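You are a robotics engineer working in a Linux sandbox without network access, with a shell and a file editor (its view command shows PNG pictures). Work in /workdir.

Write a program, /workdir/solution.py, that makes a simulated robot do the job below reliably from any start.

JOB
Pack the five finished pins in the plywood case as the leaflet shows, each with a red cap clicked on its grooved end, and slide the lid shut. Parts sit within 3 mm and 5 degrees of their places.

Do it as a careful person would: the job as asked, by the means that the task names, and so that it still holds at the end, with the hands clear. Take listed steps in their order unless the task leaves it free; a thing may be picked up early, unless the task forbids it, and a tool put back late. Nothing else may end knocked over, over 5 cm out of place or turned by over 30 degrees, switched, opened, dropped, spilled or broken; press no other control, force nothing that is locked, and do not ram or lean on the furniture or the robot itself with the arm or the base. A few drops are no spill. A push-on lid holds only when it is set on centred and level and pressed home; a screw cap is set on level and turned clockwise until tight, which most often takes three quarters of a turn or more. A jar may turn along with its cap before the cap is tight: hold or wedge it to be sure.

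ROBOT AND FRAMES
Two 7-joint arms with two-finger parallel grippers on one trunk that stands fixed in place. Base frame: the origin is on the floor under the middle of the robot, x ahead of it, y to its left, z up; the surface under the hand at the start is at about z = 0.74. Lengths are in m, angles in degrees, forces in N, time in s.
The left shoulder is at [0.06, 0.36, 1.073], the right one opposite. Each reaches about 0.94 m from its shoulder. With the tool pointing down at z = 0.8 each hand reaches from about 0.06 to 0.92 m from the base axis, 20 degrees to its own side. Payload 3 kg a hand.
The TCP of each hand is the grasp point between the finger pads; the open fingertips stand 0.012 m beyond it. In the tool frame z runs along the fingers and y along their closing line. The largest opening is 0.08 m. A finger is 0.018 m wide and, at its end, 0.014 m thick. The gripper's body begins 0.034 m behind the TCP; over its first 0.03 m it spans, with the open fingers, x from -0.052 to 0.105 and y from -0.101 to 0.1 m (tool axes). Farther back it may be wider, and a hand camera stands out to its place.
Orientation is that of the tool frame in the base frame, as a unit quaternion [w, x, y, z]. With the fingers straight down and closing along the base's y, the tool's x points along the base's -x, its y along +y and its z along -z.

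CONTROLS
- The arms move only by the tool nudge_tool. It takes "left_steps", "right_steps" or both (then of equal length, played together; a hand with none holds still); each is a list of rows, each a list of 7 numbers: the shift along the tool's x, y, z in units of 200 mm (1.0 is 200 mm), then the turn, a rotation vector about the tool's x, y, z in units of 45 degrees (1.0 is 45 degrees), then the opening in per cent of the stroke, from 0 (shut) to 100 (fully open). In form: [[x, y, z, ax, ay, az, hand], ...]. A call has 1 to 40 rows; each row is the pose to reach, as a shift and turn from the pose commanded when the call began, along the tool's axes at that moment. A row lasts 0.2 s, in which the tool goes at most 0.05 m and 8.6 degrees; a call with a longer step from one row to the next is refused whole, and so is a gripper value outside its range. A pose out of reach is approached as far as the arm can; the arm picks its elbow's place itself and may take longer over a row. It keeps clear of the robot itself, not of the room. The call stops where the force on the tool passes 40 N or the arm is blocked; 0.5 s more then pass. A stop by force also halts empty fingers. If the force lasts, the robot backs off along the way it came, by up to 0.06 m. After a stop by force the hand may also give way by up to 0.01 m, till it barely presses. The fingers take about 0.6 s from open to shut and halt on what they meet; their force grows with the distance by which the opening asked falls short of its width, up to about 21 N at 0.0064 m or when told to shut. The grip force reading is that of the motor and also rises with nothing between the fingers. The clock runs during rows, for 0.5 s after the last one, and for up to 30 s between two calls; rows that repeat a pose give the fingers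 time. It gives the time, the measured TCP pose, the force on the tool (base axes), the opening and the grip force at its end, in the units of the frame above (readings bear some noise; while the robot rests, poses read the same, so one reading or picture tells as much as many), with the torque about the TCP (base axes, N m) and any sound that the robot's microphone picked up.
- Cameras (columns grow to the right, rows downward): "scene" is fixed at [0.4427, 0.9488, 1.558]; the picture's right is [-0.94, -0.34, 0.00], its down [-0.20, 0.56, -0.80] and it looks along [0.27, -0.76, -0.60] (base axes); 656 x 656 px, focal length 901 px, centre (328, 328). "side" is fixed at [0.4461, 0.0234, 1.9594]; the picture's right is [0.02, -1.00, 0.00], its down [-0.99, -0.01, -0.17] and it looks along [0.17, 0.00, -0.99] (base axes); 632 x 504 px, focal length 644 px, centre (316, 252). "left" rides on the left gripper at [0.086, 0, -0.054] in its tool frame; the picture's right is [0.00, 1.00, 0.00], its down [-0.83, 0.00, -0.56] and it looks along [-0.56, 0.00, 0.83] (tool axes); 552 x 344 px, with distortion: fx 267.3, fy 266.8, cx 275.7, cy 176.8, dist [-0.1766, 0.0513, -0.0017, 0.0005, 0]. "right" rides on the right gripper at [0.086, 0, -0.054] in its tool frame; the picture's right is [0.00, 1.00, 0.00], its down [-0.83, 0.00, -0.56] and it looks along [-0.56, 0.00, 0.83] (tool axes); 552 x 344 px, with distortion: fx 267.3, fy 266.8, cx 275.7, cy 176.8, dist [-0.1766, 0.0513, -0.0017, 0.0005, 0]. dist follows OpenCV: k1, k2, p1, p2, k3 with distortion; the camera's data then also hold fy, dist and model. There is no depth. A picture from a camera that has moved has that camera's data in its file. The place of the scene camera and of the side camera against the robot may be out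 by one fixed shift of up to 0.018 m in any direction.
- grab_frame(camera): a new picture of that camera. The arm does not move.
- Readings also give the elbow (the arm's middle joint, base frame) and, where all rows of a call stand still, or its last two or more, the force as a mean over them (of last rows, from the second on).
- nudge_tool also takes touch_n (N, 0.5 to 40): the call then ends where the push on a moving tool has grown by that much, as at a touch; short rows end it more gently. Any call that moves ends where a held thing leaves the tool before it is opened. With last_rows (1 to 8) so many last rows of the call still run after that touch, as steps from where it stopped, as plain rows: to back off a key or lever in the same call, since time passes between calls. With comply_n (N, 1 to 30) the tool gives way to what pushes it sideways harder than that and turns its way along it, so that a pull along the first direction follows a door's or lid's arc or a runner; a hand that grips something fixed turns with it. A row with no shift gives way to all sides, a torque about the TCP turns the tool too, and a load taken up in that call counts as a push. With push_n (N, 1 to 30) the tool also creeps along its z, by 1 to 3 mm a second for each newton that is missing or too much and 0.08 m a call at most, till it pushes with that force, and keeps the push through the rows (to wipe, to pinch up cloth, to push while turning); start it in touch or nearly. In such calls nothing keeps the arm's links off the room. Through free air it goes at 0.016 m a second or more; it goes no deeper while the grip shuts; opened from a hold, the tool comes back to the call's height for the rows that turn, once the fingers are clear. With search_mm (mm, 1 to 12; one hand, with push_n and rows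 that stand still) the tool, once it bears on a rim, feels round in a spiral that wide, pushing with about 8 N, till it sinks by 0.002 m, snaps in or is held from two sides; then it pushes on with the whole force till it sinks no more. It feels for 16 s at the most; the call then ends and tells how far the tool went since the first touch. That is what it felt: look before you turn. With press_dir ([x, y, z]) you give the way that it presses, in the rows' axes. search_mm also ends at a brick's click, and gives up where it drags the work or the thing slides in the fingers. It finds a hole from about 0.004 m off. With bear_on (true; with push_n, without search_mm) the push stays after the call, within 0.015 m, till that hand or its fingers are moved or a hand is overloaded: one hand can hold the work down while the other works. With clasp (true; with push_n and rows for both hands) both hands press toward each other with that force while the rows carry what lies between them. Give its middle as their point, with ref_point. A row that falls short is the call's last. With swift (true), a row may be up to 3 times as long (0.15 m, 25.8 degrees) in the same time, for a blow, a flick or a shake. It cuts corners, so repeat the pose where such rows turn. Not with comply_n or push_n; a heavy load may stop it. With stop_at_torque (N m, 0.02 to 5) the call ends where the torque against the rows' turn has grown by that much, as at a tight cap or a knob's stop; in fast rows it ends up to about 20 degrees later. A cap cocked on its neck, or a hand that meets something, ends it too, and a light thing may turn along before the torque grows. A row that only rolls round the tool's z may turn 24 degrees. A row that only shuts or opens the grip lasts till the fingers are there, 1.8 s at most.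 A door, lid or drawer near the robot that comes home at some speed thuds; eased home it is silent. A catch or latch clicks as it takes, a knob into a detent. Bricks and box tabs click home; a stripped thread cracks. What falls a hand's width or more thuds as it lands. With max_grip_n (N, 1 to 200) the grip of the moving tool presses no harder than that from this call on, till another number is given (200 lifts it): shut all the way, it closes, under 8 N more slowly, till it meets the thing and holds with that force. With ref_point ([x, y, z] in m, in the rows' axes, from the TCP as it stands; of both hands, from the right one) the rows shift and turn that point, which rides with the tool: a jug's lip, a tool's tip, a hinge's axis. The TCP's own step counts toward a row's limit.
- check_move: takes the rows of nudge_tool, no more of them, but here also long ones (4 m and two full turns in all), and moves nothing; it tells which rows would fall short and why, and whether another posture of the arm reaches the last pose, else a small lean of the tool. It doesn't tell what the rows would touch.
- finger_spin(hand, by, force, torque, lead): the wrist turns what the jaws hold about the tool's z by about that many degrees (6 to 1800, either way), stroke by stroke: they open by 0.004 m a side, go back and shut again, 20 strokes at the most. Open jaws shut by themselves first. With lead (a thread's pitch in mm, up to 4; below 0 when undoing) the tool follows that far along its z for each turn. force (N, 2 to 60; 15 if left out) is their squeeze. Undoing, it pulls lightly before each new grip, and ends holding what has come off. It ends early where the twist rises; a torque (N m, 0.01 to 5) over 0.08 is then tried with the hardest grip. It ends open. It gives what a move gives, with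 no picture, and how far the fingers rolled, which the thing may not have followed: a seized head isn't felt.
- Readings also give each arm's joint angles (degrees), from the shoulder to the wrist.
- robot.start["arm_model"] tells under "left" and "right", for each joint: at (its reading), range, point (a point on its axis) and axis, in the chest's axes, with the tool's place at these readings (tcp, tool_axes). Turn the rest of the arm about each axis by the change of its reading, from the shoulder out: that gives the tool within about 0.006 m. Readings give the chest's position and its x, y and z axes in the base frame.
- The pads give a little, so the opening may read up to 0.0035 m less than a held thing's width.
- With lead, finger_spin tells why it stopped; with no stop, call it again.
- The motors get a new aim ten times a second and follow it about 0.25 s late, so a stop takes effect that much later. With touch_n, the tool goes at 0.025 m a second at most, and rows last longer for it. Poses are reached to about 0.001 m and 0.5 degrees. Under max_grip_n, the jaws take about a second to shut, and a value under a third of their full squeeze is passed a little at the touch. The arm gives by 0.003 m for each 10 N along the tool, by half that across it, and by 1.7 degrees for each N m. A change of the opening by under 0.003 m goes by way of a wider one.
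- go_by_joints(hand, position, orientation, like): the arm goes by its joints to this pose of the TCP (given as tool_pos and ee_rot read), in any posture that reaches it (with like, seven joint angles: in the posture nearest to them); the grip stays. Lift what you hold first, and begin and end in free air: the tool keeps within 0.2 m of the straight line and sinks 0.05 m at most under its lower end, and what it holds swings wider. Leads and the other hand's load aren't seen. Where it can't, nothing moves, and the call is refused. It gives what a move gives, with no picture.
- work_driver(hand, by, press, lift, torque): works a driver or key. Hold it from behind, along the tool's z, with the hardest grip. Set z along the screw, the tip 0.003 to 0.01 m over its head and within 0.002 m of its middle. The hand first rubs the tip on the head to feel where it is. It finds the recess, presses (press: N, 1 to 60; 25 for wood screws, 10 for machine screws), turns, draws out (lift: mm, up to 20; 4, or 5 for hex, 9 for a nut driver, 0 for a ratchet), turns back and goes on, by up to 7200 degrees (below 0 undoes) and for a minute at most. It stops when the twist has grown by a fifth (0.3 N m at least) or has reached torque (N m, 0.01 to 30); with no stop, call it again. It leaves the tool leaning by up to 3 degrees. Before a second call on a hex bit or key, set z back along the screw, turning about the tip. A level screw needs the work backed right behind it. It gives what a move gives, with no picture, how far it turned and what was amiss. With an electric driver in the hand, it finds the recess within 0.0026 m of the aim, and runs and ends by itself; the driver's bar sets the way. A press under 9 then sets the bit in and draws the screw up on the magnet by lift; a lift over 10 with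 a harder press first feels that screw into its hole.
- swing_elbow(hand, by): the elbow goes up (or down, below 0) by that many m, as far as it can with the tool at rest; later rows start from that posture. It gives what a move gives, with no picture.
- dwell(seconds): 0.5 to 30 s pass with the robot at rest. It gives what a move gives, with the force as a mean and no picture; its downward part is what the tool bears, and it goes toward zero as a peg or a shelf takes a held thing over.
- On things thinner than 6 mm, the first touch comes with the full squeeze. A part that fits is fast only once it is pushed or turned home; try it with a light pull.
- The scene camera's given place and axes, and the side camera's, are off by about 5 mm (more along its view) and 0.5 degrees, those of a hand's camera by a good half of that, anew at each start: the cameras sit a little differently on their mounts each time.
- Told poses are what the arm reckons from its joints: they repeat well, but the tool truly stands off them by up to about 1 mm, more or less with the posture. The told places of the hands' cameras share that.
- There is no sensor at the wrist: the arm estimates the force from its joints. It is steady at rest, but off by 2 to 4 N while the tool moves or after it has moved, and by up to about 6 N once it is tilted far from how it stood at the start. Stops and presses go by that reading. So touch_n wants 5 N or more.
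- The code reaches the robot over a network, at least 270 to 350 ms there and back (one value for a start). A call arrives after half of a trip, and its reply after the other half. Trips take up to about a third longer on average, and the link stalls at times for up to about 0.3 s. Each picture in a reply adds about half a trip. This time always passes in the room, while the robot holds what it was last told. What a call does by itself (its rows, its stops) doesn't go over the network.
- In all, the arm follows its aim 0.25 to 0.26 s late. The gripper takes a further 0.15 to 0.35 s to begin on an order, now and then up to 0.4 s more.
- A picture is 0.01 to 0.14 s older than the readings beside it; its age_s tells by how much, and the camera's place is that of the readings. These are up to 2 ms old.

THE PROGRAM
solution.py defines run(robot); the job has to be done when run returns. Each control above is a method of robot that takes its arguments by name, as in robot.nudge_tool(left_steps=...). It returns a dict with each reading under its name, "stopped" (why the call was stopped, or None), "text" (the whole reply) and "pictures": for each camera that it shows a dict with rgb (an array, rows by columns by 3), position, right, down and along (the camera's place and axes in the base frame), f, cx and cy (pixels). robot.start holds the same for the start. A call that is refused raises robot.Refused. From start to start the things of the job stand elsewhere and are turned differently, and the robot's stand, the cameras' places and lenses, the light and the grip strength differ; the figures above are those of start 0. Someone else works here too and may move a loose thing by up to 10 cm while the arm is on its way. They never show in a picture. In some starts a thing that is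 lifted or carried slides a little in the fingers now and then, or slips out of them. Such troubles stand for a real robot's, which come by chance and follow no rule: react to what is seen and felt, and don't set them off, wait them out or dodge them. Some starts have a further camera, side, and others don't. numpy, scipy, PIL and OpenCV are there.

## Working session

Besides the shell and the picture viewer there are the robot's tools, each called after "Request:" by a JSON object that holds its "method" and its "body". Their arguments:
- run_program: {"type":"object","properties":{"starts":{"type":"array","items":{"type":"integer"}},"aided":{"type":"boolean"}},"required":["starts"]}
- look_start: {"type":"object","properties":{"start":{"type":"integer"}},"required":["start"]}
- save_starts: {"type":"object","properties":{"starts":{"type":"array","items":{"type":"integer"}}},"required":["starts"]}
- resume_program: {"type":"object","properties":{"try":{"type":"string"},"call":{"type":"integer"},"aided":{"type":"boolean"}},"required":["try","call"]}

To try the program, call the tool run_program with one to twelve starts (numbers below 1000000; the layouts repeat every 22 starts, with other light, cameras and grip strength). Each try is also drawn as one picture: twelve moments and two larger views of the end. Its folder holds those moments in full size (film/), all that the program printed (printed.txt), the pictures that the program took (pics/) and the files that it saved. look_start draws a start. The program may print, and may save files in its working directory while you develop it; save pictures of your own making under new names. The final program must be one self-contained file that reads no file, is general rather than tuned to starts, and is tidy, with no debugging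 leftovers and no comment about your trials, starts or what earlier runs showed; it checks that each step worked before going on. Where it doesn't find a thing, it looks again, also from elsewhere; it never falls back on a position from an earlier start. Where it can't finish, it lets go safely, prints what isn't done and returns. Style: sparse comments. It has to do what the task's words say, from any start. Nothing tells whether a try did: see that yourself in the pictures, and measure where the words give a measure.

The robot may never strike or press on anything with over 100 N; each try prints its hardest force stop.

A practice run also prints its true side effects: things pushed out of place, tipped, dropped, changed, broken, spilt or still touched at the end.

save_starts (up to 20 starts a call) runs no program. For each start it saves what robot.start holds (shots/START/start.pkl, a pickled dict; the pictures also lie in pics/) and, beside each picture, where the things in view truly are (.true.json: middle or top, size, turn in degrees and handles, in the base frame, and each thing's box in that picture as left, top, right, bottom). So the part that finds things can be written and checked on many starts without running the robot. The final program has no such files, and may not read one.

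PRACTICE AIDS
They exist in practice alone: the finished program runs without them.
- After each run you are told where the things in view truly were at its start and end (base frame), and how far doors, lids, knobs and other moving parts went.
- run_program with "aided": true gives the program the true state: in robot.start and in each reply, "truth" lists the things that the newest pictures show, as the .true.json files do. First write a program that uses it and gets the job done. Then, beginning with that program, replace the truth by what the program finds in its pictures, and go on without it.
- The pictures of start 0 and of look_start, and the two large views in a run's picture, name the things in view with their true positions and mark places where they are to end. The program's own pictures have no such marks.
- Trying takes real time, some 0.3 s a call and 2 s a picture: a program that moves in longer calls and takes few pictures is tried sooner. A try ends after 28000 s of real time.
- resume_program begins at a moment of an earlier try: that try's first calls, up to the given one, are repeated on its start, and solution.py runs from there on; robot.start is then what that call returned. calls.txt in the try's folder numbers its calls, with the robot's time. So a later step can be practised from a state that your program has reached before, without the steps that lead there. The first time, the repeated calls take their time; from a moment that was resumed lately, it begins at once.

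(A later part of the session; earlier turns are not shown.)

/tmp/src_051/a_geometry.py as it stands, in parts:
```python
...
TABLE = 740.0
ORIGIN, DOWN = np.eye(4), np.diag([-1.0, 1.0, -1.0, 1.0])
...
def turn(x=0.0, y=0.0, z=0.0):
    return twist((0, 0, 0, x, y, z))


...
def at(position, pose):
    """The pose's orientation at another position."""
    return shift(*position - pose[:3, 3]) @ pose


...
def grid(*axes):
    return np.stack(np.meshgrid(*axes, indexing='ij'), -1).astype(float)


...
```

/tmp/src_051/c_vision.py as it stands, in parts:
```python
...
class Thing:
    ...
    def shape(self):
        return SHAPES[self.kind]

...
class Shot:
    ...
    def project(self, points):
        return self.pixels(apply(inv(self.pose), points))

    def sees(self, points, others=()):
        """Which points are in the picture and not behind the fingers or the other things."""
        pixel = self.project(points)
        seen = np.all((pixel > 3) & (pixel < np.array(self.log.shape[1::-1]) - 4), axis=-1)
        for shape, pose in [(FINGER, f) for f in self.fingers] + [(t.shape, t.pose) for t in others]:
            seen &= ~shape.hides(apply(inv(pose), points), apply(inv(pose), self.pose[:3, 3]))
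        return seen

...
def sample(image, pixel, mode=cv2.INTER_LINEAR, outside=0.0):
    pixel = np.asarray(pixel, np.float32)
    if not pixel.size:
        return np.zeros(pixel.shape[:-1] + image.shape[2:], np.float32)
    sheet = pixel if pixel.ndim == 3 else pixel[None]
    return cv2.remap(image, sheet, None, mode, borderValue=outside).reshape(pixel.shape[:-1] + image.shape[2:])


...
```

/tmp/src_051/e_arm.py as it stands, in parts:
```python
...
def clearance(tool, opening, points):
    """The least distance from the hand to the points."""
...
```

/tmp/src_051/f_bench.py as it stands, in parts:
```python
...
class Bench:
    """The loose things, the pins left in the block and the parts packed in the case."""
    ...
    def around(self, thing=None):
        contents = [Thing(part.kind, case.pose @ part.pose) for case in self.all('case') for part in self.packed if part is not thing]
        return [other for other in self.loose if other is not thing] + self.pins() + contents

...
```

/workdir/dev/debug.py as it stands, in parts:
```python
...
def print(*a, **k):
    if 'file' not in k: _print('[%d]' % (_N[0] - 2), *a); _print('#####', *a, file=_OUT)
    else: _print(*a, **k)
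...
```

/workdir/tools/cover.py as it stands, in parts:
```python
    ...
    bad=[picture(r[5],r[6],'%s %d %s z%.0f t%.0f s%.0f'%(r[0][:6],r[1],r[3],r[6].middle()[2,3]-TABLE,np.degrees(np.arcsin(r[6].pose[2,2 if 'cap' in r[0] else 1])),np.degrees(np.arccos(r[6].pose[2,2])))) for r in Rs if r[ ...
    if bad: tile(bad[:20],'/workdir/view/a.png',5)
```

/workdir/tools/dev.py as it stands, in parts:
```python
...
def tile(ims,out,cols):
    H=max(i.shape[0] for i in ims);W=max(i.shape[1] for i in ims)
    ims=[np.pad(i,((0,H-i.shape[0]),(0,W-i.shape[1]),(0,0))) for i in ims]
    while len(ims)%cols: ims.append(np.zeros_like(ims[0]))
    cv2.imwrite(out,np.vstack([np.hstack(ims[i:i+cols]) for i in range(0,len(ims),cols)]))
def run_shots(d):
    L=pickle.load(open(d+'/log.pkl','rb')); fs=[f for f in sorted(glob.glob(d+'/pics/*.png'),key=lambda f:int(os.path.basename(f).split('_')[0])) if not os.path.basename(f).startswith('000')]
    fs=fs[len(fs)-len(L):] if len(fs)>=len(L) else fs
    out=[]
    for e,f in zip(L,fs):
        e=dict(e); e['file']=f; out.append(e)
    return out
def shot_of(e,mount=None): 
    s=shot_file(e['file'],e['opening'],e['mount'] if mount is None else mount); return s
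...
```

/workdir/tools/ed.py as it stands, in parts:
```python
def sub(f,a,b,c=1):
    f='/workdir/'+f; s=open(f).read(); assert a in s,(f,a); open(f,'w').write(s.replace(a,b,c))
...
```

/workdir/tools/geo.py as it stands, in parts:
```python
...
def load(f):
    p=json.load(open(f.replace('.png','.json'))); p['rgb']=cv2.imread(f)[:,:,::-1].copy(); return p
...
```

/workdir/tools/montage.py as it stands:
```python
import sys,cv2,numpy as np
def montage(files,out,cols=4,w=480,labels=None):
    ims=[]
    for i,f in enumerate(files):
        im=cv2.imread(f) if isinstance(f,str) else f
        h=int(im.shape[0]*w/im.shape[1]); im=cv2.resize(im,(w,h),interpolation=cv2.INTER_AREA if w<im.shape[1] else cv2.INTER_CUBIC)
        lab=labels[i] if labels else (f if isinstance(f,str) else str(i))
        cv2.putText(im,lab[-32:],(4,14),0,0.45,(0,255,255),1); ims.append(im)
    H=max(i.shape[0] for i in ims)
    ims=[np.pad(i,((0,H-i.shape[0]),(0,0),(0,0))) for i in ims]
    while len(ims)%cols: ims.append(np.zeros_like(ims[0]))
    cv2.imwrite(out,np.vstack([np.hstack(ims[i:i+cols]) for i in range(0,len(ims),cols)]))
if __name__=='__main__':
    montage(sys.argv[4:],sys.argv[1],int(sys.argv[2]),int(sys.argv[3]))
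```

```bash
cd /workdir && python3 - <<'EOF'
import json,glob,re
import numpy as np
for k in range(22):
    found=None; combs=None
    for s in (k,k+22):
        for f in glob.glob('shots/%d/pics/*.true.json'%s):
            d=json.load(open(f)); d=d if isinstance(d,list) else d.get('things',d)
            for o in d:
                if 'leaf' in o['name']: found=o
            c=[o for o in d if 'comb' in o['name']]
            if len(c)==4: combs=c
    print(k,found and (found['centre'],found['size'],found['yaw'],found['tilt']),combs and [c['centre'][:2] for c in combs])
EOF
cat src/d_search.py; sed -n 1,139p src/b_shapes.py
```

```text
0 None [[0.912, -0.25], [0.847, 0.217], [0.847, -0.279], [0.881, 0.178]]
1 None [[0.789, -0.263], [0.837, 0.239], [0.849, -0.267], [0.919, 0.182]]
2 None [[0.877, -0.288], [0.84, 0.199], [0.811, -0.281], [0.923, 0.235]]
3 None [[0.79, -0.299], [0.836, 0.186], [0.865, -0.248], [0.881, 0.212]]
4 None [[0.798, -0.233], [0.839, 0.193], [0.898, -0.234], [0.895, 0.17]]
5 None [[0.889, -0.251], [0.842, 0.245], [0.833, -0.265], [0.886, 0.149]]
6 None [[0.904, -0.251], [0.849, 0.226], [0.795, -0.291], [0.919, 0.233]]
7 None [[0.888, -0.263], [0.842, 0.266], [0.837, -0.271], [0.904, 0.202]]
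8 None [[0.8, -0.266], [0.846, 0.202], [0.903, -0.279], [0.886, 0.193]]
9 None [[0.778, -0.215], [0.83, 0.217], [0.843, -0.253], [0.894, 0.258]]
10 None [[0.806, -0.263], [0.823, 0.24], [0.889, -0.269], [0.937, 0.241]]
11 None [[0.797, -0.297], [0.847, 0.243], [0.845, -0.273], [0.919, 0.207]]
12 None [[0.793, -0.25], [0.833, 0.251], [0.889, -0.268], [0.898, 0.194]]
13 None [[0.882, -0.287], [0.802, 0.249], [0.81, -0.294], [0.861, 0.258]]
14 None [[0.782, -0.263], [0.852, 0.252], [0.932, -0.261], [0.907, 0.217]]
15 None [[0.802, -0.239], [0.81, 0.206], [0.87, -0.289], [0.866, 0.27]]
16 None [[0.802, -0.269], [0.915, 0.241], [0.893, -0.25], [0.82, 0.246]]
17 None [[0.673, -0.127], [0.818, 0.266], [0.824, -0.255], [0.87, 0.156]]
18 None [[0.784, -0.276], [0.84, 0.227], [0.871, -0.292], [0.927, 0.236]]
19 None [[0.79, -0.263], [0.829, 0.262], [0.919, -0.218], [0.9, 0.198]]
20 None [[0.811, -0.246], [0.842, 0.211], [0.848, -0.266], [0.931, 0.225]]
21 None [[0.797, -0.25], [0.846, 0.232], [0.852, -0.273], [0.891, 0.155]]
# ---------------------------------------------------------------- finding things that stand on the table

def table_colour(shot):
    points = grid(np.arange(550, 980, 10), np.arange(-450, 450, 10), [TABLE]).reshape(-1, 3)
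    colours = sample(shot.log, shot.project(points[shot.sees(points)]))
    redness = colours[:, 0] - colours[:, 1]
    return np.median(colours[redness <= np.percentile(redness, 60)], axis=0)


def ramp(values, low, high):
    return ((values - low) / (high - low)).clip(0, 1)


def tinted(shot, table, tint):
    """From 0 to 1: how far each pixel has that tint against the table's colour; 0.5 behind the fingers."""
    r, g, b = np.moveaxis(shot.log - table, -1, 0)
    red = ramp(r - g, 0.55, 0.75)
    image = {'red': red, 'wood': ramp(r - b, 0.25, 0.42) * (1 - red),
             'black': ramp(b - g + (r - g) / 2, 0.07, 0.17) * ramp(-g, -0.35, -0.1) * (1 - red)}[tint]
    return shot.cover_fingers(np.ascontiguousarray(image, np.float32), 0.5)


def rectangles(shot, image, size, middle, radius, yaws):
    """Poses at which a box of that size on the table would show as a patch of the image, best first."""
    n = int((radius + np.hypot(size[0], size[1]) / 2 + 12) / 2)
    axis = 2.0 * np.arange(-n, n + 1)
    levels = [sample(image, shot.project(grid(middle[0] + axis, middle[1] + axis, [TABLE + z])[:, :, 0]), outside=0.5)
              for z in (0, size[2])]
    found = []
    for yaw in yaws:
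        c, s = np.cos(np.radians(yaw)), np.sin(np.radians(yaw))
        warp = np.array([[c, s, n * (1 - c - s)], [-s, c, n * (1 - c + s)]])
        turned = [cv2.warpAffine(level, warp, level.shape, flags=cv2.WARP_INVERSE_MAP | 1) for level in levels]
        sides = []
        for k in (0, 1):
            window = (3, 2 * int(0.22 * size[1 - k]) + 1)[::2 * k - 1]
            strip = np.minimum(*[cv2.blur(level, window) for level in turned])
            inner, outer = round(size[k] / 4 - 2), round(size[k] / 4 + 2.5)
            sides += [np.roll(strip, way * inner, k) - np.roll(strip, way * outer, k) for way in (-1, 1)]
        merit = 0.7 * np.mean(sides, 0) + 0.3 * np.min(sides, 0)
        for i, j in np.argwhere((merit > 0.27) & (merit >= cv2.dilate(merit, np.ones((7, 7))))):
            x, y = c * axis[i] - s * axis[j], s * axis[i] + c * axis[j]
            if np.hypot(x, y) < radius:
                found.append((merit[i, j], middle[0] + x, middle[1] + y, yaw))
    poses = []
    for _, x, y, yaw in sorted(found, reverse=True):
        if not any(covers(pose, size, (x, y, TABLE), 6) for pose in poses):
            poses.append(on_table(x, y, yaw))
    return poses


def covers(pose, size, points, margin):
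    """Whether any of the points lies over a footprint grown by the margin."""
    return bool((np.abs(apply(inv(pose), points)[..., :2]) < np.array(size[:2]) / 2 + margin).all(-1).any())


Search = namedtuple('Search', 'tint size yaws least')
SEARCHES = {
    'case': Search('wood', (176, 190, 50), range(-56, 57, 4), 0.6),
    'lid': Search('wood', (167, 179, 4), range(-60, 61, 4), 0.58),
    'block': Search('wood', (70, 230, 32), range(-60, 61, 4), 0.6),
    'beech comb': Search('wood', (12, 169, 15), range(-90, 90, 3), 0.55),
    'black comb': Search('black', (12, 169, 17), range(-90, 90, 3), 0.58),
    'cap': Search('red', (15, 15, 18), (0,), 0.75),
    'capped pin': Search('red', None, None, 0.55),
}
ON_TABLE = (6, 6, 0, 0, 0, 4)


def find(shot, table, kind, middle, radius, others=()):
    """The things of a kind that stand on the table within the radius, best first."""
    search, found = SEARCHES[kind], []
    spans = (3, 3, 0, 0, 0, 0) if kind == 'cap' else (4, 5, 0, 0, 0, 2)
    give = ON_TABLE if kind != 'cap' else (6, 6, 0, 0, 0, 0)
    for guess in rectangles(shot, tinted(shot, table, search.tint), search.size, middle, radius, search.yaws)[:9]:
        place = guess[:3, 3]
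        if not (500 < place[0] < 1000) or any(covers(t.pose, t.shape.size, place, 3) for t in [*others, *found]):
            continue
        if shot.sees(apply(guess, SHAPES[kind].cloud), others).mean() < 0.6:
            continue
        thing = fit([shot], kind, guess, give, spans, others=others)
        if thing.score > search.least:
            found.append(thing)
    return sorted(found, key=lambda thing: -thing.score)


# ---------------------------------------------------------------- the parts

class Shape:
    """Straight edges, turned outlines (radius, height) about z, and the convex solids behind them."""

    def __init__(self, size, solids, lines=(), turned=(), spacing=2.0, plain=0.07):
        self.size, self.turned, self.plain = np.array(size, float), turned, plain
        self.planes = [np.unique(ConvexHull(s).equations.round(6), axis=0) for s in solids]
        self.spacing, self.cloud = spacing, np.unique(np.concatenate([self.skin(s) for s in solids]), axis=0)
        self.edges = [self.along(a, b) for line in lines for a, b in zip(line, line[1:])]
        self.hull = np.concatenate([*solids, *[drum(radius, [z]) for profile in turned for radius, z in profile]])
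        self.middle = shift(z=size[2] / 2)

    def along(self, a, b):
        a, b = np.array(a, float), np.array(b, float)
        count = max(1, int(np.linalg.norm(b - a) / self.spacing))
        points = a + (np.arange(1, count + 1) / (count + 1))[:, None] * (b - a)
        return points, np.tile(unit(b - a), (count, 1))

    def rims(self, profile, eye):
        angle = np.radians(np.arange(0, 360, 9))
        out = np.stack([np.cos(angle), np.sin(angle), 0 * angle], 1)
        facing, distance = np.arctan2(eye[1], eye[0]), np.hypot(eye[0], eye[1])
        for (r0, z0), (r1, z1), (r2, z2) in zip(profile, profile[1:], profile[2:]):
            ring = r1 * out + [0, 0, z1]
            below = ((eye - ring) * ((z1 - z0) * out + [0, 0, r0 - r1])).sum(1) > 0
            above = ((eye - ring) * ((z2 - z1) * out + [0, 0, r1 - r2])).sum(1) > 0
            yield ring[below != above], np.cross([0, 0, 1], out)[below != above]
            if r1 == r2 < distance:
                for side in facing + np.array([-1, 1]) * np.arccos(r1 / distance):
                    x, y = r1 * np.cos(side), r1 * np.sin(side)
                    yield self.along((x, y, z1), (x, y, z2))

    def hides(self, points, eye):
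        return np.any([pierced(points, eye, planes) for planes in self.planes], axis=0)

    def gap(self, points):
        """About how far the nearest of the points is outside the shape."""
        return min((points @ planes[:, :3].T + planes[:, 3]).max(1).min() for planes in self.planes)

    def outline(self, eye):
        """Points on the edges that the eye sees, their directions and the edge each is on."""
        edges = self.edges + [rim for profile in self.turned for rim in self.rims(profile, eye)]
        points, directions = (np.concatenate(part) for part in zip(*edges))
        edge = np.concatenate([np.full(len(e[0]), k) for k, e in enumerate(edges)])
        seen = ~self.hides(points, eye)
        return points[seen], directions[seen], edge[seen]

    def wire(self, count=72):
        """Some edge points and their directions: of all edges, or of a turned shape as seen along x."""
        edges = self.outline(np.array([200, 0, self.size[2] / 2]))[:2] if self.turned else map(np.concatenate, zip(*self.edges))
        return [part[np.linspace(0, len(part) - 1, count).astype(int)] for part in edges]

    def skin(self, solid):
        """Points on a solid's top, or all over it if the shape is slim enough to fall over."""
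        spans = [np.linspace(a, b, int((b - a) / 10.5) + 2) for a, b in zip(np.min(solid, 0), np.max(solid, 0))]
        return grid(*spans[:2], spans[2] if self.size[0] < 20 else spans[2][-1:]).reshape(-1, 3)


def loop(x, y, z):
    return [(x[0], y[0], z), (x[1], y[0], z), (x[1], y[1], z), (x[0], y[1], z), (x[0], y[0], z)]


def posts(x, y, z):
    return [[(a, b, z[0]), (a, b, z[1])] for a in x for b in y]


def drum(radius, z):
    return [(radius * np.cos(a), radius * np.sin(a), h) for a in np.arange(12) * np.pi / 6 for h in z]


FLOOR, LEDGE, RIM = 6.0, 46.2, 58.0
INNER_X, INNER_Y, SLOT_X, PITCH = 79.25, 85.25, 38.0, 32.0
PIN_LEVEL, PIN_FOOT, PIN_LENGTH, CAPPED_LENGTH, HOLE_PITCH = 26.5, 8.0, 150.0, 153.0, 45.0
HANDLE_X, PLATE, HANDLE_TOP = -71.5, 4.0, 24.0


def case_shape(rim_only=False):
    x, y = INNER_X, INNER_Y
    solids = [corners((-88, 88), (-95, 95), (0, FLOOR)), corners((-88, -x), (-95, 95), (0, LEDGE)),
              corners((x, 88), (-95, 95), (0, RIM))]
    rim, lower = [], [loop((-x, x), (-y, y), FLOOR)]
    for s in (-1, 1):
        solids += [corners((-88, 88), (s * y, s * 95), (0, LEDGE)), corners((-76, 88), (s * y, s * 95), (52.2, RIM)),
                   corners((-76, 88), (s * 90.5, s * 95), (0, RIM))]
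        solids += [corners((c - 12.4, c + 12.4), (s * 78.7, s * y), (0, 44)) for c in (-SLOT_X, SLOT_X)]
        rim.append([(x, 0, RIM), (x, s * y, RIM), (-76, s * y, RIM), (-76, s * 95, RIM), (88, s * 95, RIM), (88, 0, RIM)])
        lower += [[(-x, 0, LEDGE), (-x, s * y, LEDGE), (x, s * y, LEDGE)],
                  [(-88, 0, LEDGE), (-88, s * 95, LEDGE), (-88, s * 95, 0)], [(88, s * 95, 0), (88, s * 95, RIM)]]
    return Shape((176, 190, RIM), solids, rim if rim_only else rim + lower, spacing=2.5)


def comb_shape(teeth, back, **options):
    """A comb with the tips of its teeth and its back at those heights."""
    root, ends = teeth + 8 * np.sign(back - teeth), [(84.5, back), (-84.5, back)]
    edge = [(-84.5, teeth), *[(y + 8 * k, teeth if k else root) for y in PITCH * np.arange(-2, 3) for k in (-1, 0, 1)],
            (84.5, teeth)]
    solids = [[(x, y, z) for x in (-6, 6) for y, h in pair for z in (back, h)] for pair in zip(edge, edge[1:])]
    lines = [[(x, y, z) for y, z in edge + ends + edge[:1]] for x in (-6, 6)]
    lines += [[(-6, y, z), (6, y, z)] for y, z in edge + ends]
    solids.append(corners((-6, 6), (-84.5, 84.5), (back, root)))
    return Shape((12, 169, max(teeth, back)), solids, lines, spacing=1.5, **options)


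def block_shape():
    x, y = (-35, 35), (-115, 115)
    lines = [loop(x, y, 32)] + posts(x, y, (0, 32)) + [[(x[0], end, 0), (x[1], end, 0)] for end in y]
    return Shape((70, 230, 32), [corners(x, y, (0, 32))], lines, spacing=2.5)


def lid_shape():
    x, y = (HANDLE_X - 8, HANDLE_X + 8), (-27.5, 27.5)
    plate = [(-83.5, -89.5), (77.5, -89.5), (83.5, -86.5), (83.5, 86.5), (77.5, 89.5), (-83.5, 89.5), (-83.5, -89.5)]
    solids = [[(*p, z) for p in plate for z in (0, PLATE)], corners(x, y, (0, HANDLE_TOP))]
    lines = [[(*p, PLATE) for p in plate], loop(x, y, HANDLE_TOP)] + posts(x, y, (PLATE, HANDLE_TOP))
    return Shape((167, 179, PLATE), solids, lines)


def cap_profile(z):
    return [(0, z), (8.5, z), (8.5, z + 16.5), (7.0, z + 18), (0, z + 18)]


PIN_PROFILE = [(0, 0), (5, 0), (6, 1), (6, PIN_LENGTH - 1), (5, PIN_LENGTH), (0, PIN_LENGTH)]
SHAPES = {
    'case': case_shape(),
    'rim': case_shape(rim_only=True),
    'beech comb': comb_shape(20, 0),
    'black comb': comb_shape(0, 17, plain=0.045),
    'block': block_shape(),
    'lid': lid_shape(),
    'cap': Shape((17, 17, 18), [drum(7.0, (0.5, 17.5))], turned=[cap_profile(0)], spacing=1.0),
    'pin': Shape((12, 12, PIN_LENGTH), [drum(5.0, (1, 149))], turned=[PIN_PROFILE]),
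    'capped pin': Shape((17, 17, CAPPED_LENGTH), [drum(5.0, (1, 149)), drum(8.3, (135.2, 151))],
                        turned=[PIN_PROFILE, cap_profile(CAPPED_LENGTH - 18)], spacing=1.5),
}
FINGER_CORNERS = np.r_[corners((-11, 11), (-0.5, 17), (-7, 14)), corners((-13, 13), (8, 29), (-45, -18))]
FINGER = Shape((0, 0, 0), [FINGER_CORNERS])
```

```bash
cd /workdir && python3 - <<'EOF'
import pickle,glob
import numpy as np
# leaflet truths from aided logs
import sys
sys.path.insert(0,'tools')
seen={}
for f in sorted(glob.glob('runs/*/log.pkl')):
    try: L=pickle.load(open(f,'rb'))
    except Exception as e: continue
    k=int(f.split('start')[1].split('/')[0])%22
    for e in L:
        t=isinstance(e,dict) and e.get('truth')
        for o in t or []:
            if 'leaf' in o['name']: seen[k]=o
for k in sorted(seen): print(k,seen[k]['centre'],seen[k]['size'],seen[k]['yaw'],seen[k].get('foot_top_z'))
EOF
grep -h -B3 "set_jaws<close_on<grasp" runs/04[289]_*/trace.txt | grep "grasp<take" | awk '{print $5,$6,$7,$8,$9,$10,$11,$12}' | tr -d '[]' | awk '$1>825 && $3<30' | sort -n | tail -50 | tr '\n' ';'
```

```text
845.5 199.4 19.5 yaw 88.4 -0.1 -8. ;845.5 202.6 19.4 yaw 88.6 -0.3 -8.2 w; 845.9 -249.8 22.1 yaw -88.9  0.2;846. 213.2 18.6 yaw -80.2  1.1 -7.7;846. 232.8 -0. 0. 0. -0.1 d ; 846.1 -279.1 0. 0. -0. -20.8 d; 846.2 -252.2 22.3 yaw -58.7  3.9; 846.3 -279.2 0. 0. -0. -20.6 d;846.5 278.5 19.1 yaw -65.5  3.2 -7.1;846.8 215.7 -0. -0. 0. -1.3 d -0.2; 847. -282.2 22.  yaw 85.3 -0.3;847. 258.6 18.2 yaw -86.8  0.3 -7.9;847.2 218.4 -0. -0. 0. -1.2 d -0.6;847.5 243.9 19.4 yaw -93.2 -0.4 -7.9 w; 847.7 -282.6 22.5 yaw 85.5 -0.1 -4.1; 847.9 -265.5 -0. 0. -0. 1.3 d;847.9 242.1 0. -0. 0. 3.1 d ;848.1 227.7 -0. 0. 0. -2.8 d -0.2; 848.9 -266.4 0. 0. 0. -4.4 d; 849. -266.3 0. 0. -0. -4.4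 d;849.4 197.7 -0. 0. 0. 9.6 d ; 850.6 -173.5 0. 0. -0. -30. ; 850.6 -273.5 0. 0. 0. 17.8 d; 850.7 -245.2 22.7 yaw -68.1  3.; 850.7 -246.3 21.8 yaw -67.9  3.5;850.8 234. -0. 0. 0. -6.2 d ;851.2 237.8 19.3 yaw 91.0  0.1 -7.9;851.2 250.4 19.1 yaw -96.3 -0.8 -8.1 w; 851.3 -272.6 0. 0. -0. 17.8 d;851.5 235.1 -0. 0. 0. -7.  d;851.6 177.8 -0. 0. 0. 9.6 d ;852. 250.4 18.6 yaw -97.2 -0.8 -8.1 w;852.1 235. 18.9 yaw 90.6  0.1 -8.2;852.3 253.1 -0. -0. 0. 0.9 d -0.1;852.6 251.4 0. 0. 0. 0.7 d -0.3; 854. -262.1 -0. 0. -0. 3.9 d; 854.4 -288.2 21.9 yaw 107.5  2.2; 854.5 -278.4 21.2 yaw 93.9  0.4; 855. -288.6 21.9 yaw 107.5  2.6;856.1 370.2 7. 40.5 -83.3 40.1 d -0.; 857. -315.9 22.  yaw 81.6 -1.2;863.6 259.9 -0. 0. 0. -23.2 d -0.5; 865.6 -269. 0. 0. -0. -8.7 d;866.1 213.4 0. 0. 0. -32.8 d -0.2;866.2 212.9 -0. 0. 0. -31.3 d ;866.4 235.5 -0. 0. 0. 24.5 d ; 869.4 -289.5 -0. 0. 0. 21.9 d; 869.8 -289.3 0. -0. -0. 21.9 d; 871.1 -293.3 -0. -0. -0. 31.5 d; 871.3 -293.1 -0. -0. -0. 31.3 d;
```

```bash
cd /workdir && cat tools/dev.py | head -80; sed -n 1,75p src/c_vision.py
```

```text
import sys,json,glob,pickle,os,time
sys.path.insert(0,'/workdir/tools')
_src=''.join(open(f).read() for f in sorted(glob.glob('/workdir/src/[a-z]_*.py')))
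exec(compile(_src,'solution','exec'))
from montage import montage
np.set_printoptions(precision=2,suppress=True,linewidth=200)
NOM=np.eye(4); NOM[:3,3]=[86,0,-54]
def _nom():
    s=pickle.load(open('/workdir/shots/0/start.pkl','rb')); p=s['pictures']['right']
    tool=tpose(s,'right'); return inv(tool)@Shot(p,tool,80,np.eye(4)).told
def tpose(r,h):
    q=r[h+'_ee_rot']; T=shift(*1000*np.array(r[h+'_tool_pos'])); T[:3,:3]=Rotation.from_quat([*q[1:],q[0]]).as_matrix(); return T
NOM=_nom()
def shot_file(f,opening=80,mount=np.eye(4)):
    p=json.load(open(f.replace('.png','.json'))); p['rgb']=cv2.imread(f)[:,:,::-1].copy()
    return Shot(p,Shot.told_pose(p)@inv(NOM),opening,mount)
def shot_log(e,mount=np.eye(4)):
    t,h,x=e; return Shot(x['pictures'][h],tpose(x['reading'],h),1000*x['reading'][h+'_width'],mount)
def draw(shot,things,k=3,box=None,gamma=0.7,others=()):
    im=cv2.resize((255*(shot.lens['rgb'][:,:,::-1]/255.)**gamma).astype(np.uint8),None,fx=k,fy=k,interpolation=cv2.INTER_CUBIC)
    allp=[]
    for t in things:
        _,px,n,_,_=shot.outline(SHAPES[t.kind],t.pose,others); allp.append(px)
        for q in px: cv2.circle(im,tuple(int(z) for z in ((q+0.5)*k-0.5).round()),1 if k>2 else 0,(255,255,0),-1)
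        if len(px) and box is None: cv2.putText(im,'%s %.2f'%(t.kind[:5],t.score),tuple(int(z) for z in px.min(0)*k),0,0.45,(0,255,255),1)
    if box=='auto':
        a=np.concatenate(allp); box=[*np.maximum(a.min(0)-10,0).astype(int),*(a.max(0)+10).astype(int)]
    return im if box is None else im[box[1]*k:box[3]*k,box[0]*k:box[2]*k]
def show(p): return np.r_[p[:3,3]-[0,0,TABLE],untwist(p)[3:]]
def tile(ims,out,cols):
    H=max(i.shape[0] for i in ims);W=max(i.shape[1] for i in ims)
    ims=[np.pad(i,((0,H-i.shape[0]),(0,W-i.shape[1]),(0,0))) for i in ims]
    while len(ims)%cols: ims.append(np.zeros_like(ims[0]))
    cv2.imwrite(out,np.vstack([np.hstack(ims[i:i+cols]) for i in range(0,len(ims),cols)]))
def run_shots(d):
    L=pickle.load(open(d+'/log.pkl','rb')); fs=[f for f in sorted(glob.glob(d+'/pics/*.png'),key=lambda f:int(os.path.basename(f).split('_')[0])) if not os.path.basename(f).startswith('000')]
    fs=fs[len(fs)-len(L):] if len(fs)>=len(L) else fs
    out=[]
    for e,f in zip(L,fs):
        e=dict(e); e['file']=f; out.append(e)
    return out
def shot_of(e,mount=None): 
    s=shot_file(e['file'],e['opening'],e['mount'] if mount is None else mount); return s
NM={'plywood case':'case','sliding plywood lid':'lid','beech comb':'beech comb','black comb':'black comb','red end cap':'cap'}
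def true_things(n):
    from layouts import truth
    ts=truth(n%22); T=[Thing(NM[o['name']],on_table(1000*o['centre'][0],1000*o['centre'][1],o['yaw']+90),1) for o in ts if o['name'] in NM]
    P=[o for o in ts if 'pin' in o['name']]; T.append(Thing('block',on_table(*1000*np.mean([o['centre'][:2] for o in P],0),P[0]['yaw']+90),1))
    return T
# ---------------------------------------------------------------- vision

@dataclass(eq=False)
class Thing:
    kind: str
    pose: np.ndarray
    score: float = 0.0

    @property
    def shape(self):
        return SHAPES[self.kind]

    def cloud(self):
        return apply(self.pose, self.shape.cloud)

    def middle(self):
        return self.pose @ self.shape.middle

    def lowest(self):
        return apply(self.pose, self.shape.hull)[:, 2].min()

    def stands(self):
        return self.pose[2, 2] > 0.995 and abs(self.pose[2, 3] - TABLE) < 0.1


class Shot:
    """A hand camera's picture, with the place it was taken from."""

    def __init__(self, picture, tool, opening, mount):
        self.lens, self.tool = picture, tool
        self.fingers = [tool @ turn(z=side) @ shift(y=opening / 2) for side in (0, 180)]
        self.told = self.told_pose(picture)
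        self.pose = self.told @ mount
        rgb = np.asarray(picture['rgb'], np.float32)
        self.linear = cv2.GaussianBlur((rgb / 255) ** 2.2, (0, 0), 0.5)
        self.log = np.log(cv2.GaussianBlur(rgb, (0, 0), 0.8) + 12)
        du, dv = (cv2.Sobel(self.log, cv2.CV_32F, k, 1 - k, scale=1 / 8) for k in (1, 0))
        self.tensor = np.stack([(du * du).sum(2), (du * dv).sum(2), (dv * dv).sum(2)], -1)

    @staticmethod
    def told_pose(picture):
        pose = shift(*1000 * np.array(picture['position']))
        axes = np.array([picture['right'], picture['down'], picture['along']]).T
        pose[:3, :3] = Rotation.from_matrix(axes).as_matrix()
        return pose

    def pixels(self, local):
        lens = self.lens
        k1, k2, p1, p2, k3 = lens.get('dist', (0,) * 5)
        depth = np.maximum(local[..., 2], 1.0)
        x, y = np.clip(local[..., 0] / depth, -3, 3), np.clip(local[..., 1] / depth, -3, 3)
        r = x * x + y * y
        gain = 1 + r * (k1 + r * (k2 + r * k3))
        u = x * gain + 2 * p1 * x * y + p2 * (r + 2 * x * x)
        v = y * gain + 2 * p2 * x * y + p1 * (r + 2 * y * y)
        return np.stack([lens['f'] * u + lens['cx'], lens.get('fy', lens['f']) * v + lens['cy']], -1)

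    def project(self, points):
        return self.pixels(apply(inv(self.pose), points))

    def sees(self, points, others=()):
        """Which points are in the picture and not behind the fingers or the other things."""
        pixel = self.project(points)
        seen = np.all((pixel > 3) & (pixel < np.array(self.log.shape[1::-1]) - 4), axis=-1)
        for shape, pose in [(FINGER, f) for f in self.fingers] + [(t.shape, t.pose) for t in others]:
            seen &= ~shape.hides(apply(inv(pose), points), apply(inv(pose), self.pose[:3, 3]))
        return seen

    def cover_fingers(self, image, value):
        for finger in self.fingers:
            cv2.fillConvexPoly(image, cv2.convexHull(self.project(apply(finger, FINGER_CORNERS)).astype(np.int32)), value)
        return image

    def outline(self, shape, pose, others):
        """Visible edge points: place on the shape, pixel, normal, edge number, pixels per camera mm."""
```

```bash
cd /workdir && cat > /tmp/leaf1.py <<'EOF'
from dev import *
ims=[]
for n in range(244,268):
    d=glob.glob('runs/04[89]_start%d'%n)[0]; L=run_shots(d)
    row=[]
    for side in ('right','left'):
        E=[e for e in L if e['side']==side][:4]; mount=[e for e in L if e['side']==side][-1]['mount']
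        for k in (0,3):
            if k>=len(E): row.append(np.zeros((75,250,3),np.uint8)); continue
            s=shot_of(E[k],mount); P=grid(np.arange(1100,800,-4),np.arange(500,-500,-4),[TABLE])[:,:,0]
            ok=s.sees(P.reshape(-1,3)).reshape(P.shape[:2])
            im=sample(s.lens['rgb'].astype(np.float32),s.project(P))*ok[...,None]
            im=im[:,:,::-1].astype(np.uint8).copy(); im[50,::4]=(0,0,255); row.append(im)
    r=np.hstack(row); cv2.putText(r,'%d/%d'%(n,n%22),(0,70),0,0.4,(0,255,255),1); ims.append(r)
cv2.imwrite('view/a.png',np.vstack(ims[:22]))
EOF
./py /tmp/leaf1.py
```

```text
(no output)
```

View /workdir/view/a.png

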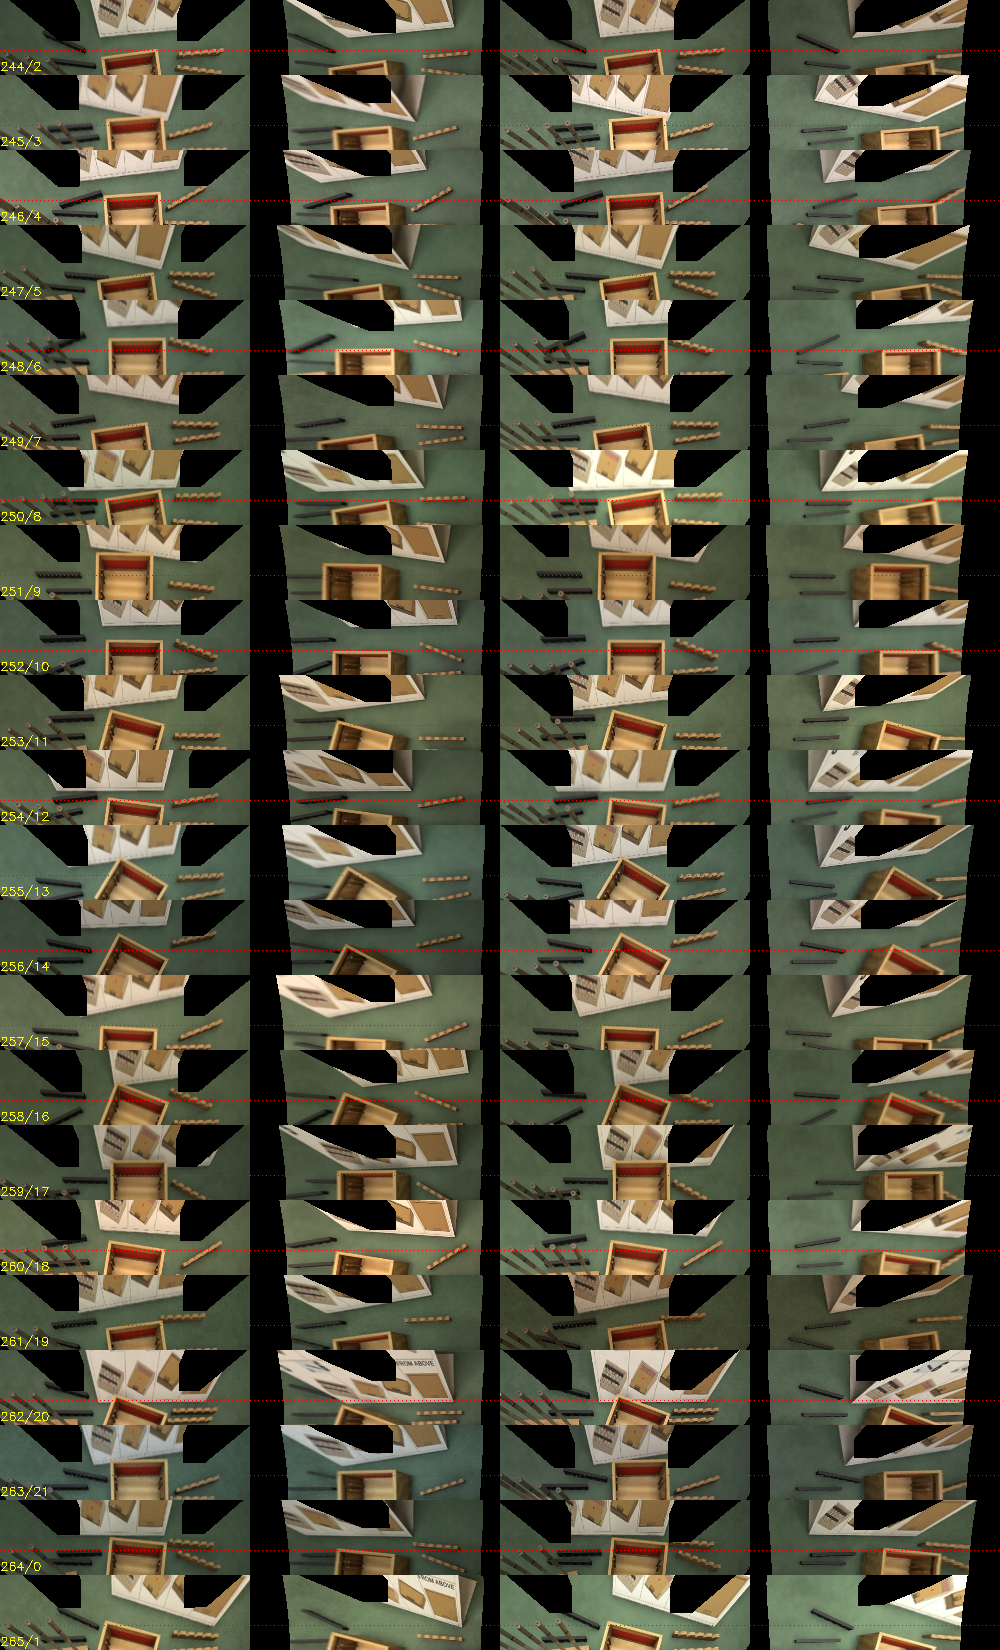

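```bash
cd /workdir && ./py - <<'EOF'
from ed import *
sub('src/d_search.py','''    return sorted(found, key=lambda thing: -thing.score)
''','''    return sorted(found, key=lambda thing: -thing.score)


def easel(shot, table, others):
    """Points on the lower part of the leaflet, which leans back from where its white margin meets the table."""
    points = grid(np.arange(820, 1010, 4), np.arange(-500, 501, 10), [TABLE])[:, :, 0]
    _, g, b = np.moveaxis(sample(shot.log, shot.project(points)) - table, -1, 0)
    white = (b > np.maximum(g, 0.35)) & shot.sees(points.reshape(-1, 3), others).reshape(b.shape)
    white = cv2.morphologyEx(white.astype(np.uint8), cv2.MORPH_OPEN, np.ones((1, 3)))
    foot = points[white.argmax(0), np.arange(b.shape[1])][white.any(0)]
    return np.concatenate([foot + (0.45 * height, 0, height) for height in range(0, 121, 12)])
''')
EOF
cat > /tmp/leaf2.py <<'EOF'
from dev import *
import re
ims=[]
for d in sorted(glob.glob('runs/04[289]_start*')):
    n=int(d.split('start')[1]); L=run_shots(d); pts=[]; row=[]
    for side in ('left','right'):
        E=[e for e in L if e['side']==side and 'survey' in e['where']][:2]
        for e in E[:1]:
            nxt=[x for x in L if x['n']>e['n'] and x['state']][0]['state']
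            b=Bench(); b.loose=[Thing(*t) for t in nxt['loose']]
            s=shot_of(e); p=easel(s,e['table'],b.around()); pts.append(p)
            P=grid(np.arange(1100,800,-4),np.arange(500,-500,-4),[TABLE])[:,:,0]
            ok=s.sees(P.reshape(-1,3)).reshape(P.shape[:2])
            im=(sample(s.lens['rgb'].astype(np.float32),s.project(P))*ok[...,None])[:,:,::-1].astype(np.uint8).copy()
            for x,y,z in p[p[:,2]==TABLE]: im[int((1100-x)/4),min(249,int((500-y)/4))]=(0,0,255)
            row.append(im)
    pts=np.concatenate(pts); r=np.hstack(row); cv2.putText(r,'%d/%d'%(n,n%22),(0,70),0,0.4,(0,255,255),1); ims.append(r)
    worst=[]
    for l in open(d+'/trace.txt'):
        m=re.match(r'\s*(\d+)\s+[\d.]+ ([lr]) (\S+) \[(.*?)\] yaw (\S+) \[(.*?)\] w (\S+)',l)
        if m:
            p=np.array(m[4].split(),float); lean=np.array(m[6].split(),float)
            tool=at(p+[0,0,TABLE],turn(*lean,0)@turn(z=float(m[5]))@DOWN)
            worst.append((round(clearance(tool,float(m[7]),pts),1),m[1],m[3].split('<')[0]))
    print(n,n%22,len(pts)//11,sorted(worst)[:2])
tile(ims,'view/a.png',3)
EOF
./py /tmp/leaf2.py
```

```text
232 12 105 [(16.5, '275', 'rake'), (19.2, '255', 'grasp')]
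233 13 103 [(28.4, '286', 'grasp'), (28.5, '279', 'rake')]
234 14 64 [(52.5, '289', 'rake'), (60.8, '272', 'grasp')]
235 15 85 [(43.5, '257', 'set_jaws'), (43.6, '256', 'grasp')]
236 16 86 [(55.0, '48', 'rake'), (64.3, '47', 'rake')]
237 17 101 [(23.8, '271', 'rake'), (32.0, '270', 'rake')]
238 18 86 [(45.1, '59', 'put_down'), (45.2, '60', 'set_jaws')]
239 19 56 [(27.0, '289', 'rake'), (36.6, '288', 'rake')]
240 20 115 [(-13.0, '123', 'set_jaws'), (-12.2, '122', 'grasp')]
241 21 97 [(32.4, '296', 'rake'), (38.0, '295', 'rake')]
242 0 102 [(47.4, '259', 'grasp'), (47.5, '260', 'set_jaws')]
243 1 62 [(-4.8, '48', 'grasp'), (-4.8, '49', 'set_jaws')]
244 2 94 [(57.3, '268', 'rake'), (58.7, '250', 'grasp')]
245 3 104 [(27.7, '49', 'set_jaws'), (28.5, '48', 'rake')]
246 4 39 [(51.6, '334', 'rake'), (60.8, '333', 'rake')]
247 5 89 [(29.0, '50', 'rake'), (36.6, '49', 'rake')]
248 6 33 [(68.0, '48', 'rake'), (inf, '0', 'run')]
249 7 43 [(40.7, '48', 'rake'), (48.4, '47', 'rake')]
250 8 105 [(23.1, '286', 'rake'), (23.3, '269', 'grasp')]
251 9 57 [(35.3, '63', 'set_jaws'), (35.8, '62', 'grasp')]
252 10 62 [(inf, '0', 'run'), (inf, '1', 'travel')]
253 11 86 [(17.6, '275', 'rake'), (26.6, '274', 'rake')]
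254 12 106 [(16.3, '273', 'rake'), (23.7, '256', 'grasp')]
255 13 99 [(31.0, '264', 'rake'), (32.2, '271', 'grasp')]
256 14 68 [(55.8, '283', 'rake'), (59.8, '267', 'set_jaws')]
257 15 86 [(42.7, '333', 'grasp'), (42.7, '334', 'set_jaws')]
258 16 85 [(55.6, '50', 'rake'), (62.8, '49', 'rake')]
259 17 100 [(27.6, '320', 'rake'), (33.0, '319', 'rake')]
260 18 91 [(44.1, '60', 'set_jaws'), (44.4, '59', 'put_down')]
261 19 62 [(29.4, '294', 'rake'), (38.5, '293', 'rake')]
262 20 113 [(-7.3, '85', 'grasp'), (-6.8, '86', 'set_jaws')]
263 21 97 [(35.9, '276', 'rake'), (44.4, '275', 'rake')]
264 0 97 [(44.1, '273', 'set_jaws'), (44.3, '272', 'grasp')]
265 1 62 [(-5.4, '51', 'set_jaws'), (-4.9, '50', 'grasp')]
266 2 99 [(55.1, '262', 'rake'), (57.5, '239', 'grasp')]
267 3 102 [(28.8, '50', 'rake'), (34.4, '49', 'rake')]
```

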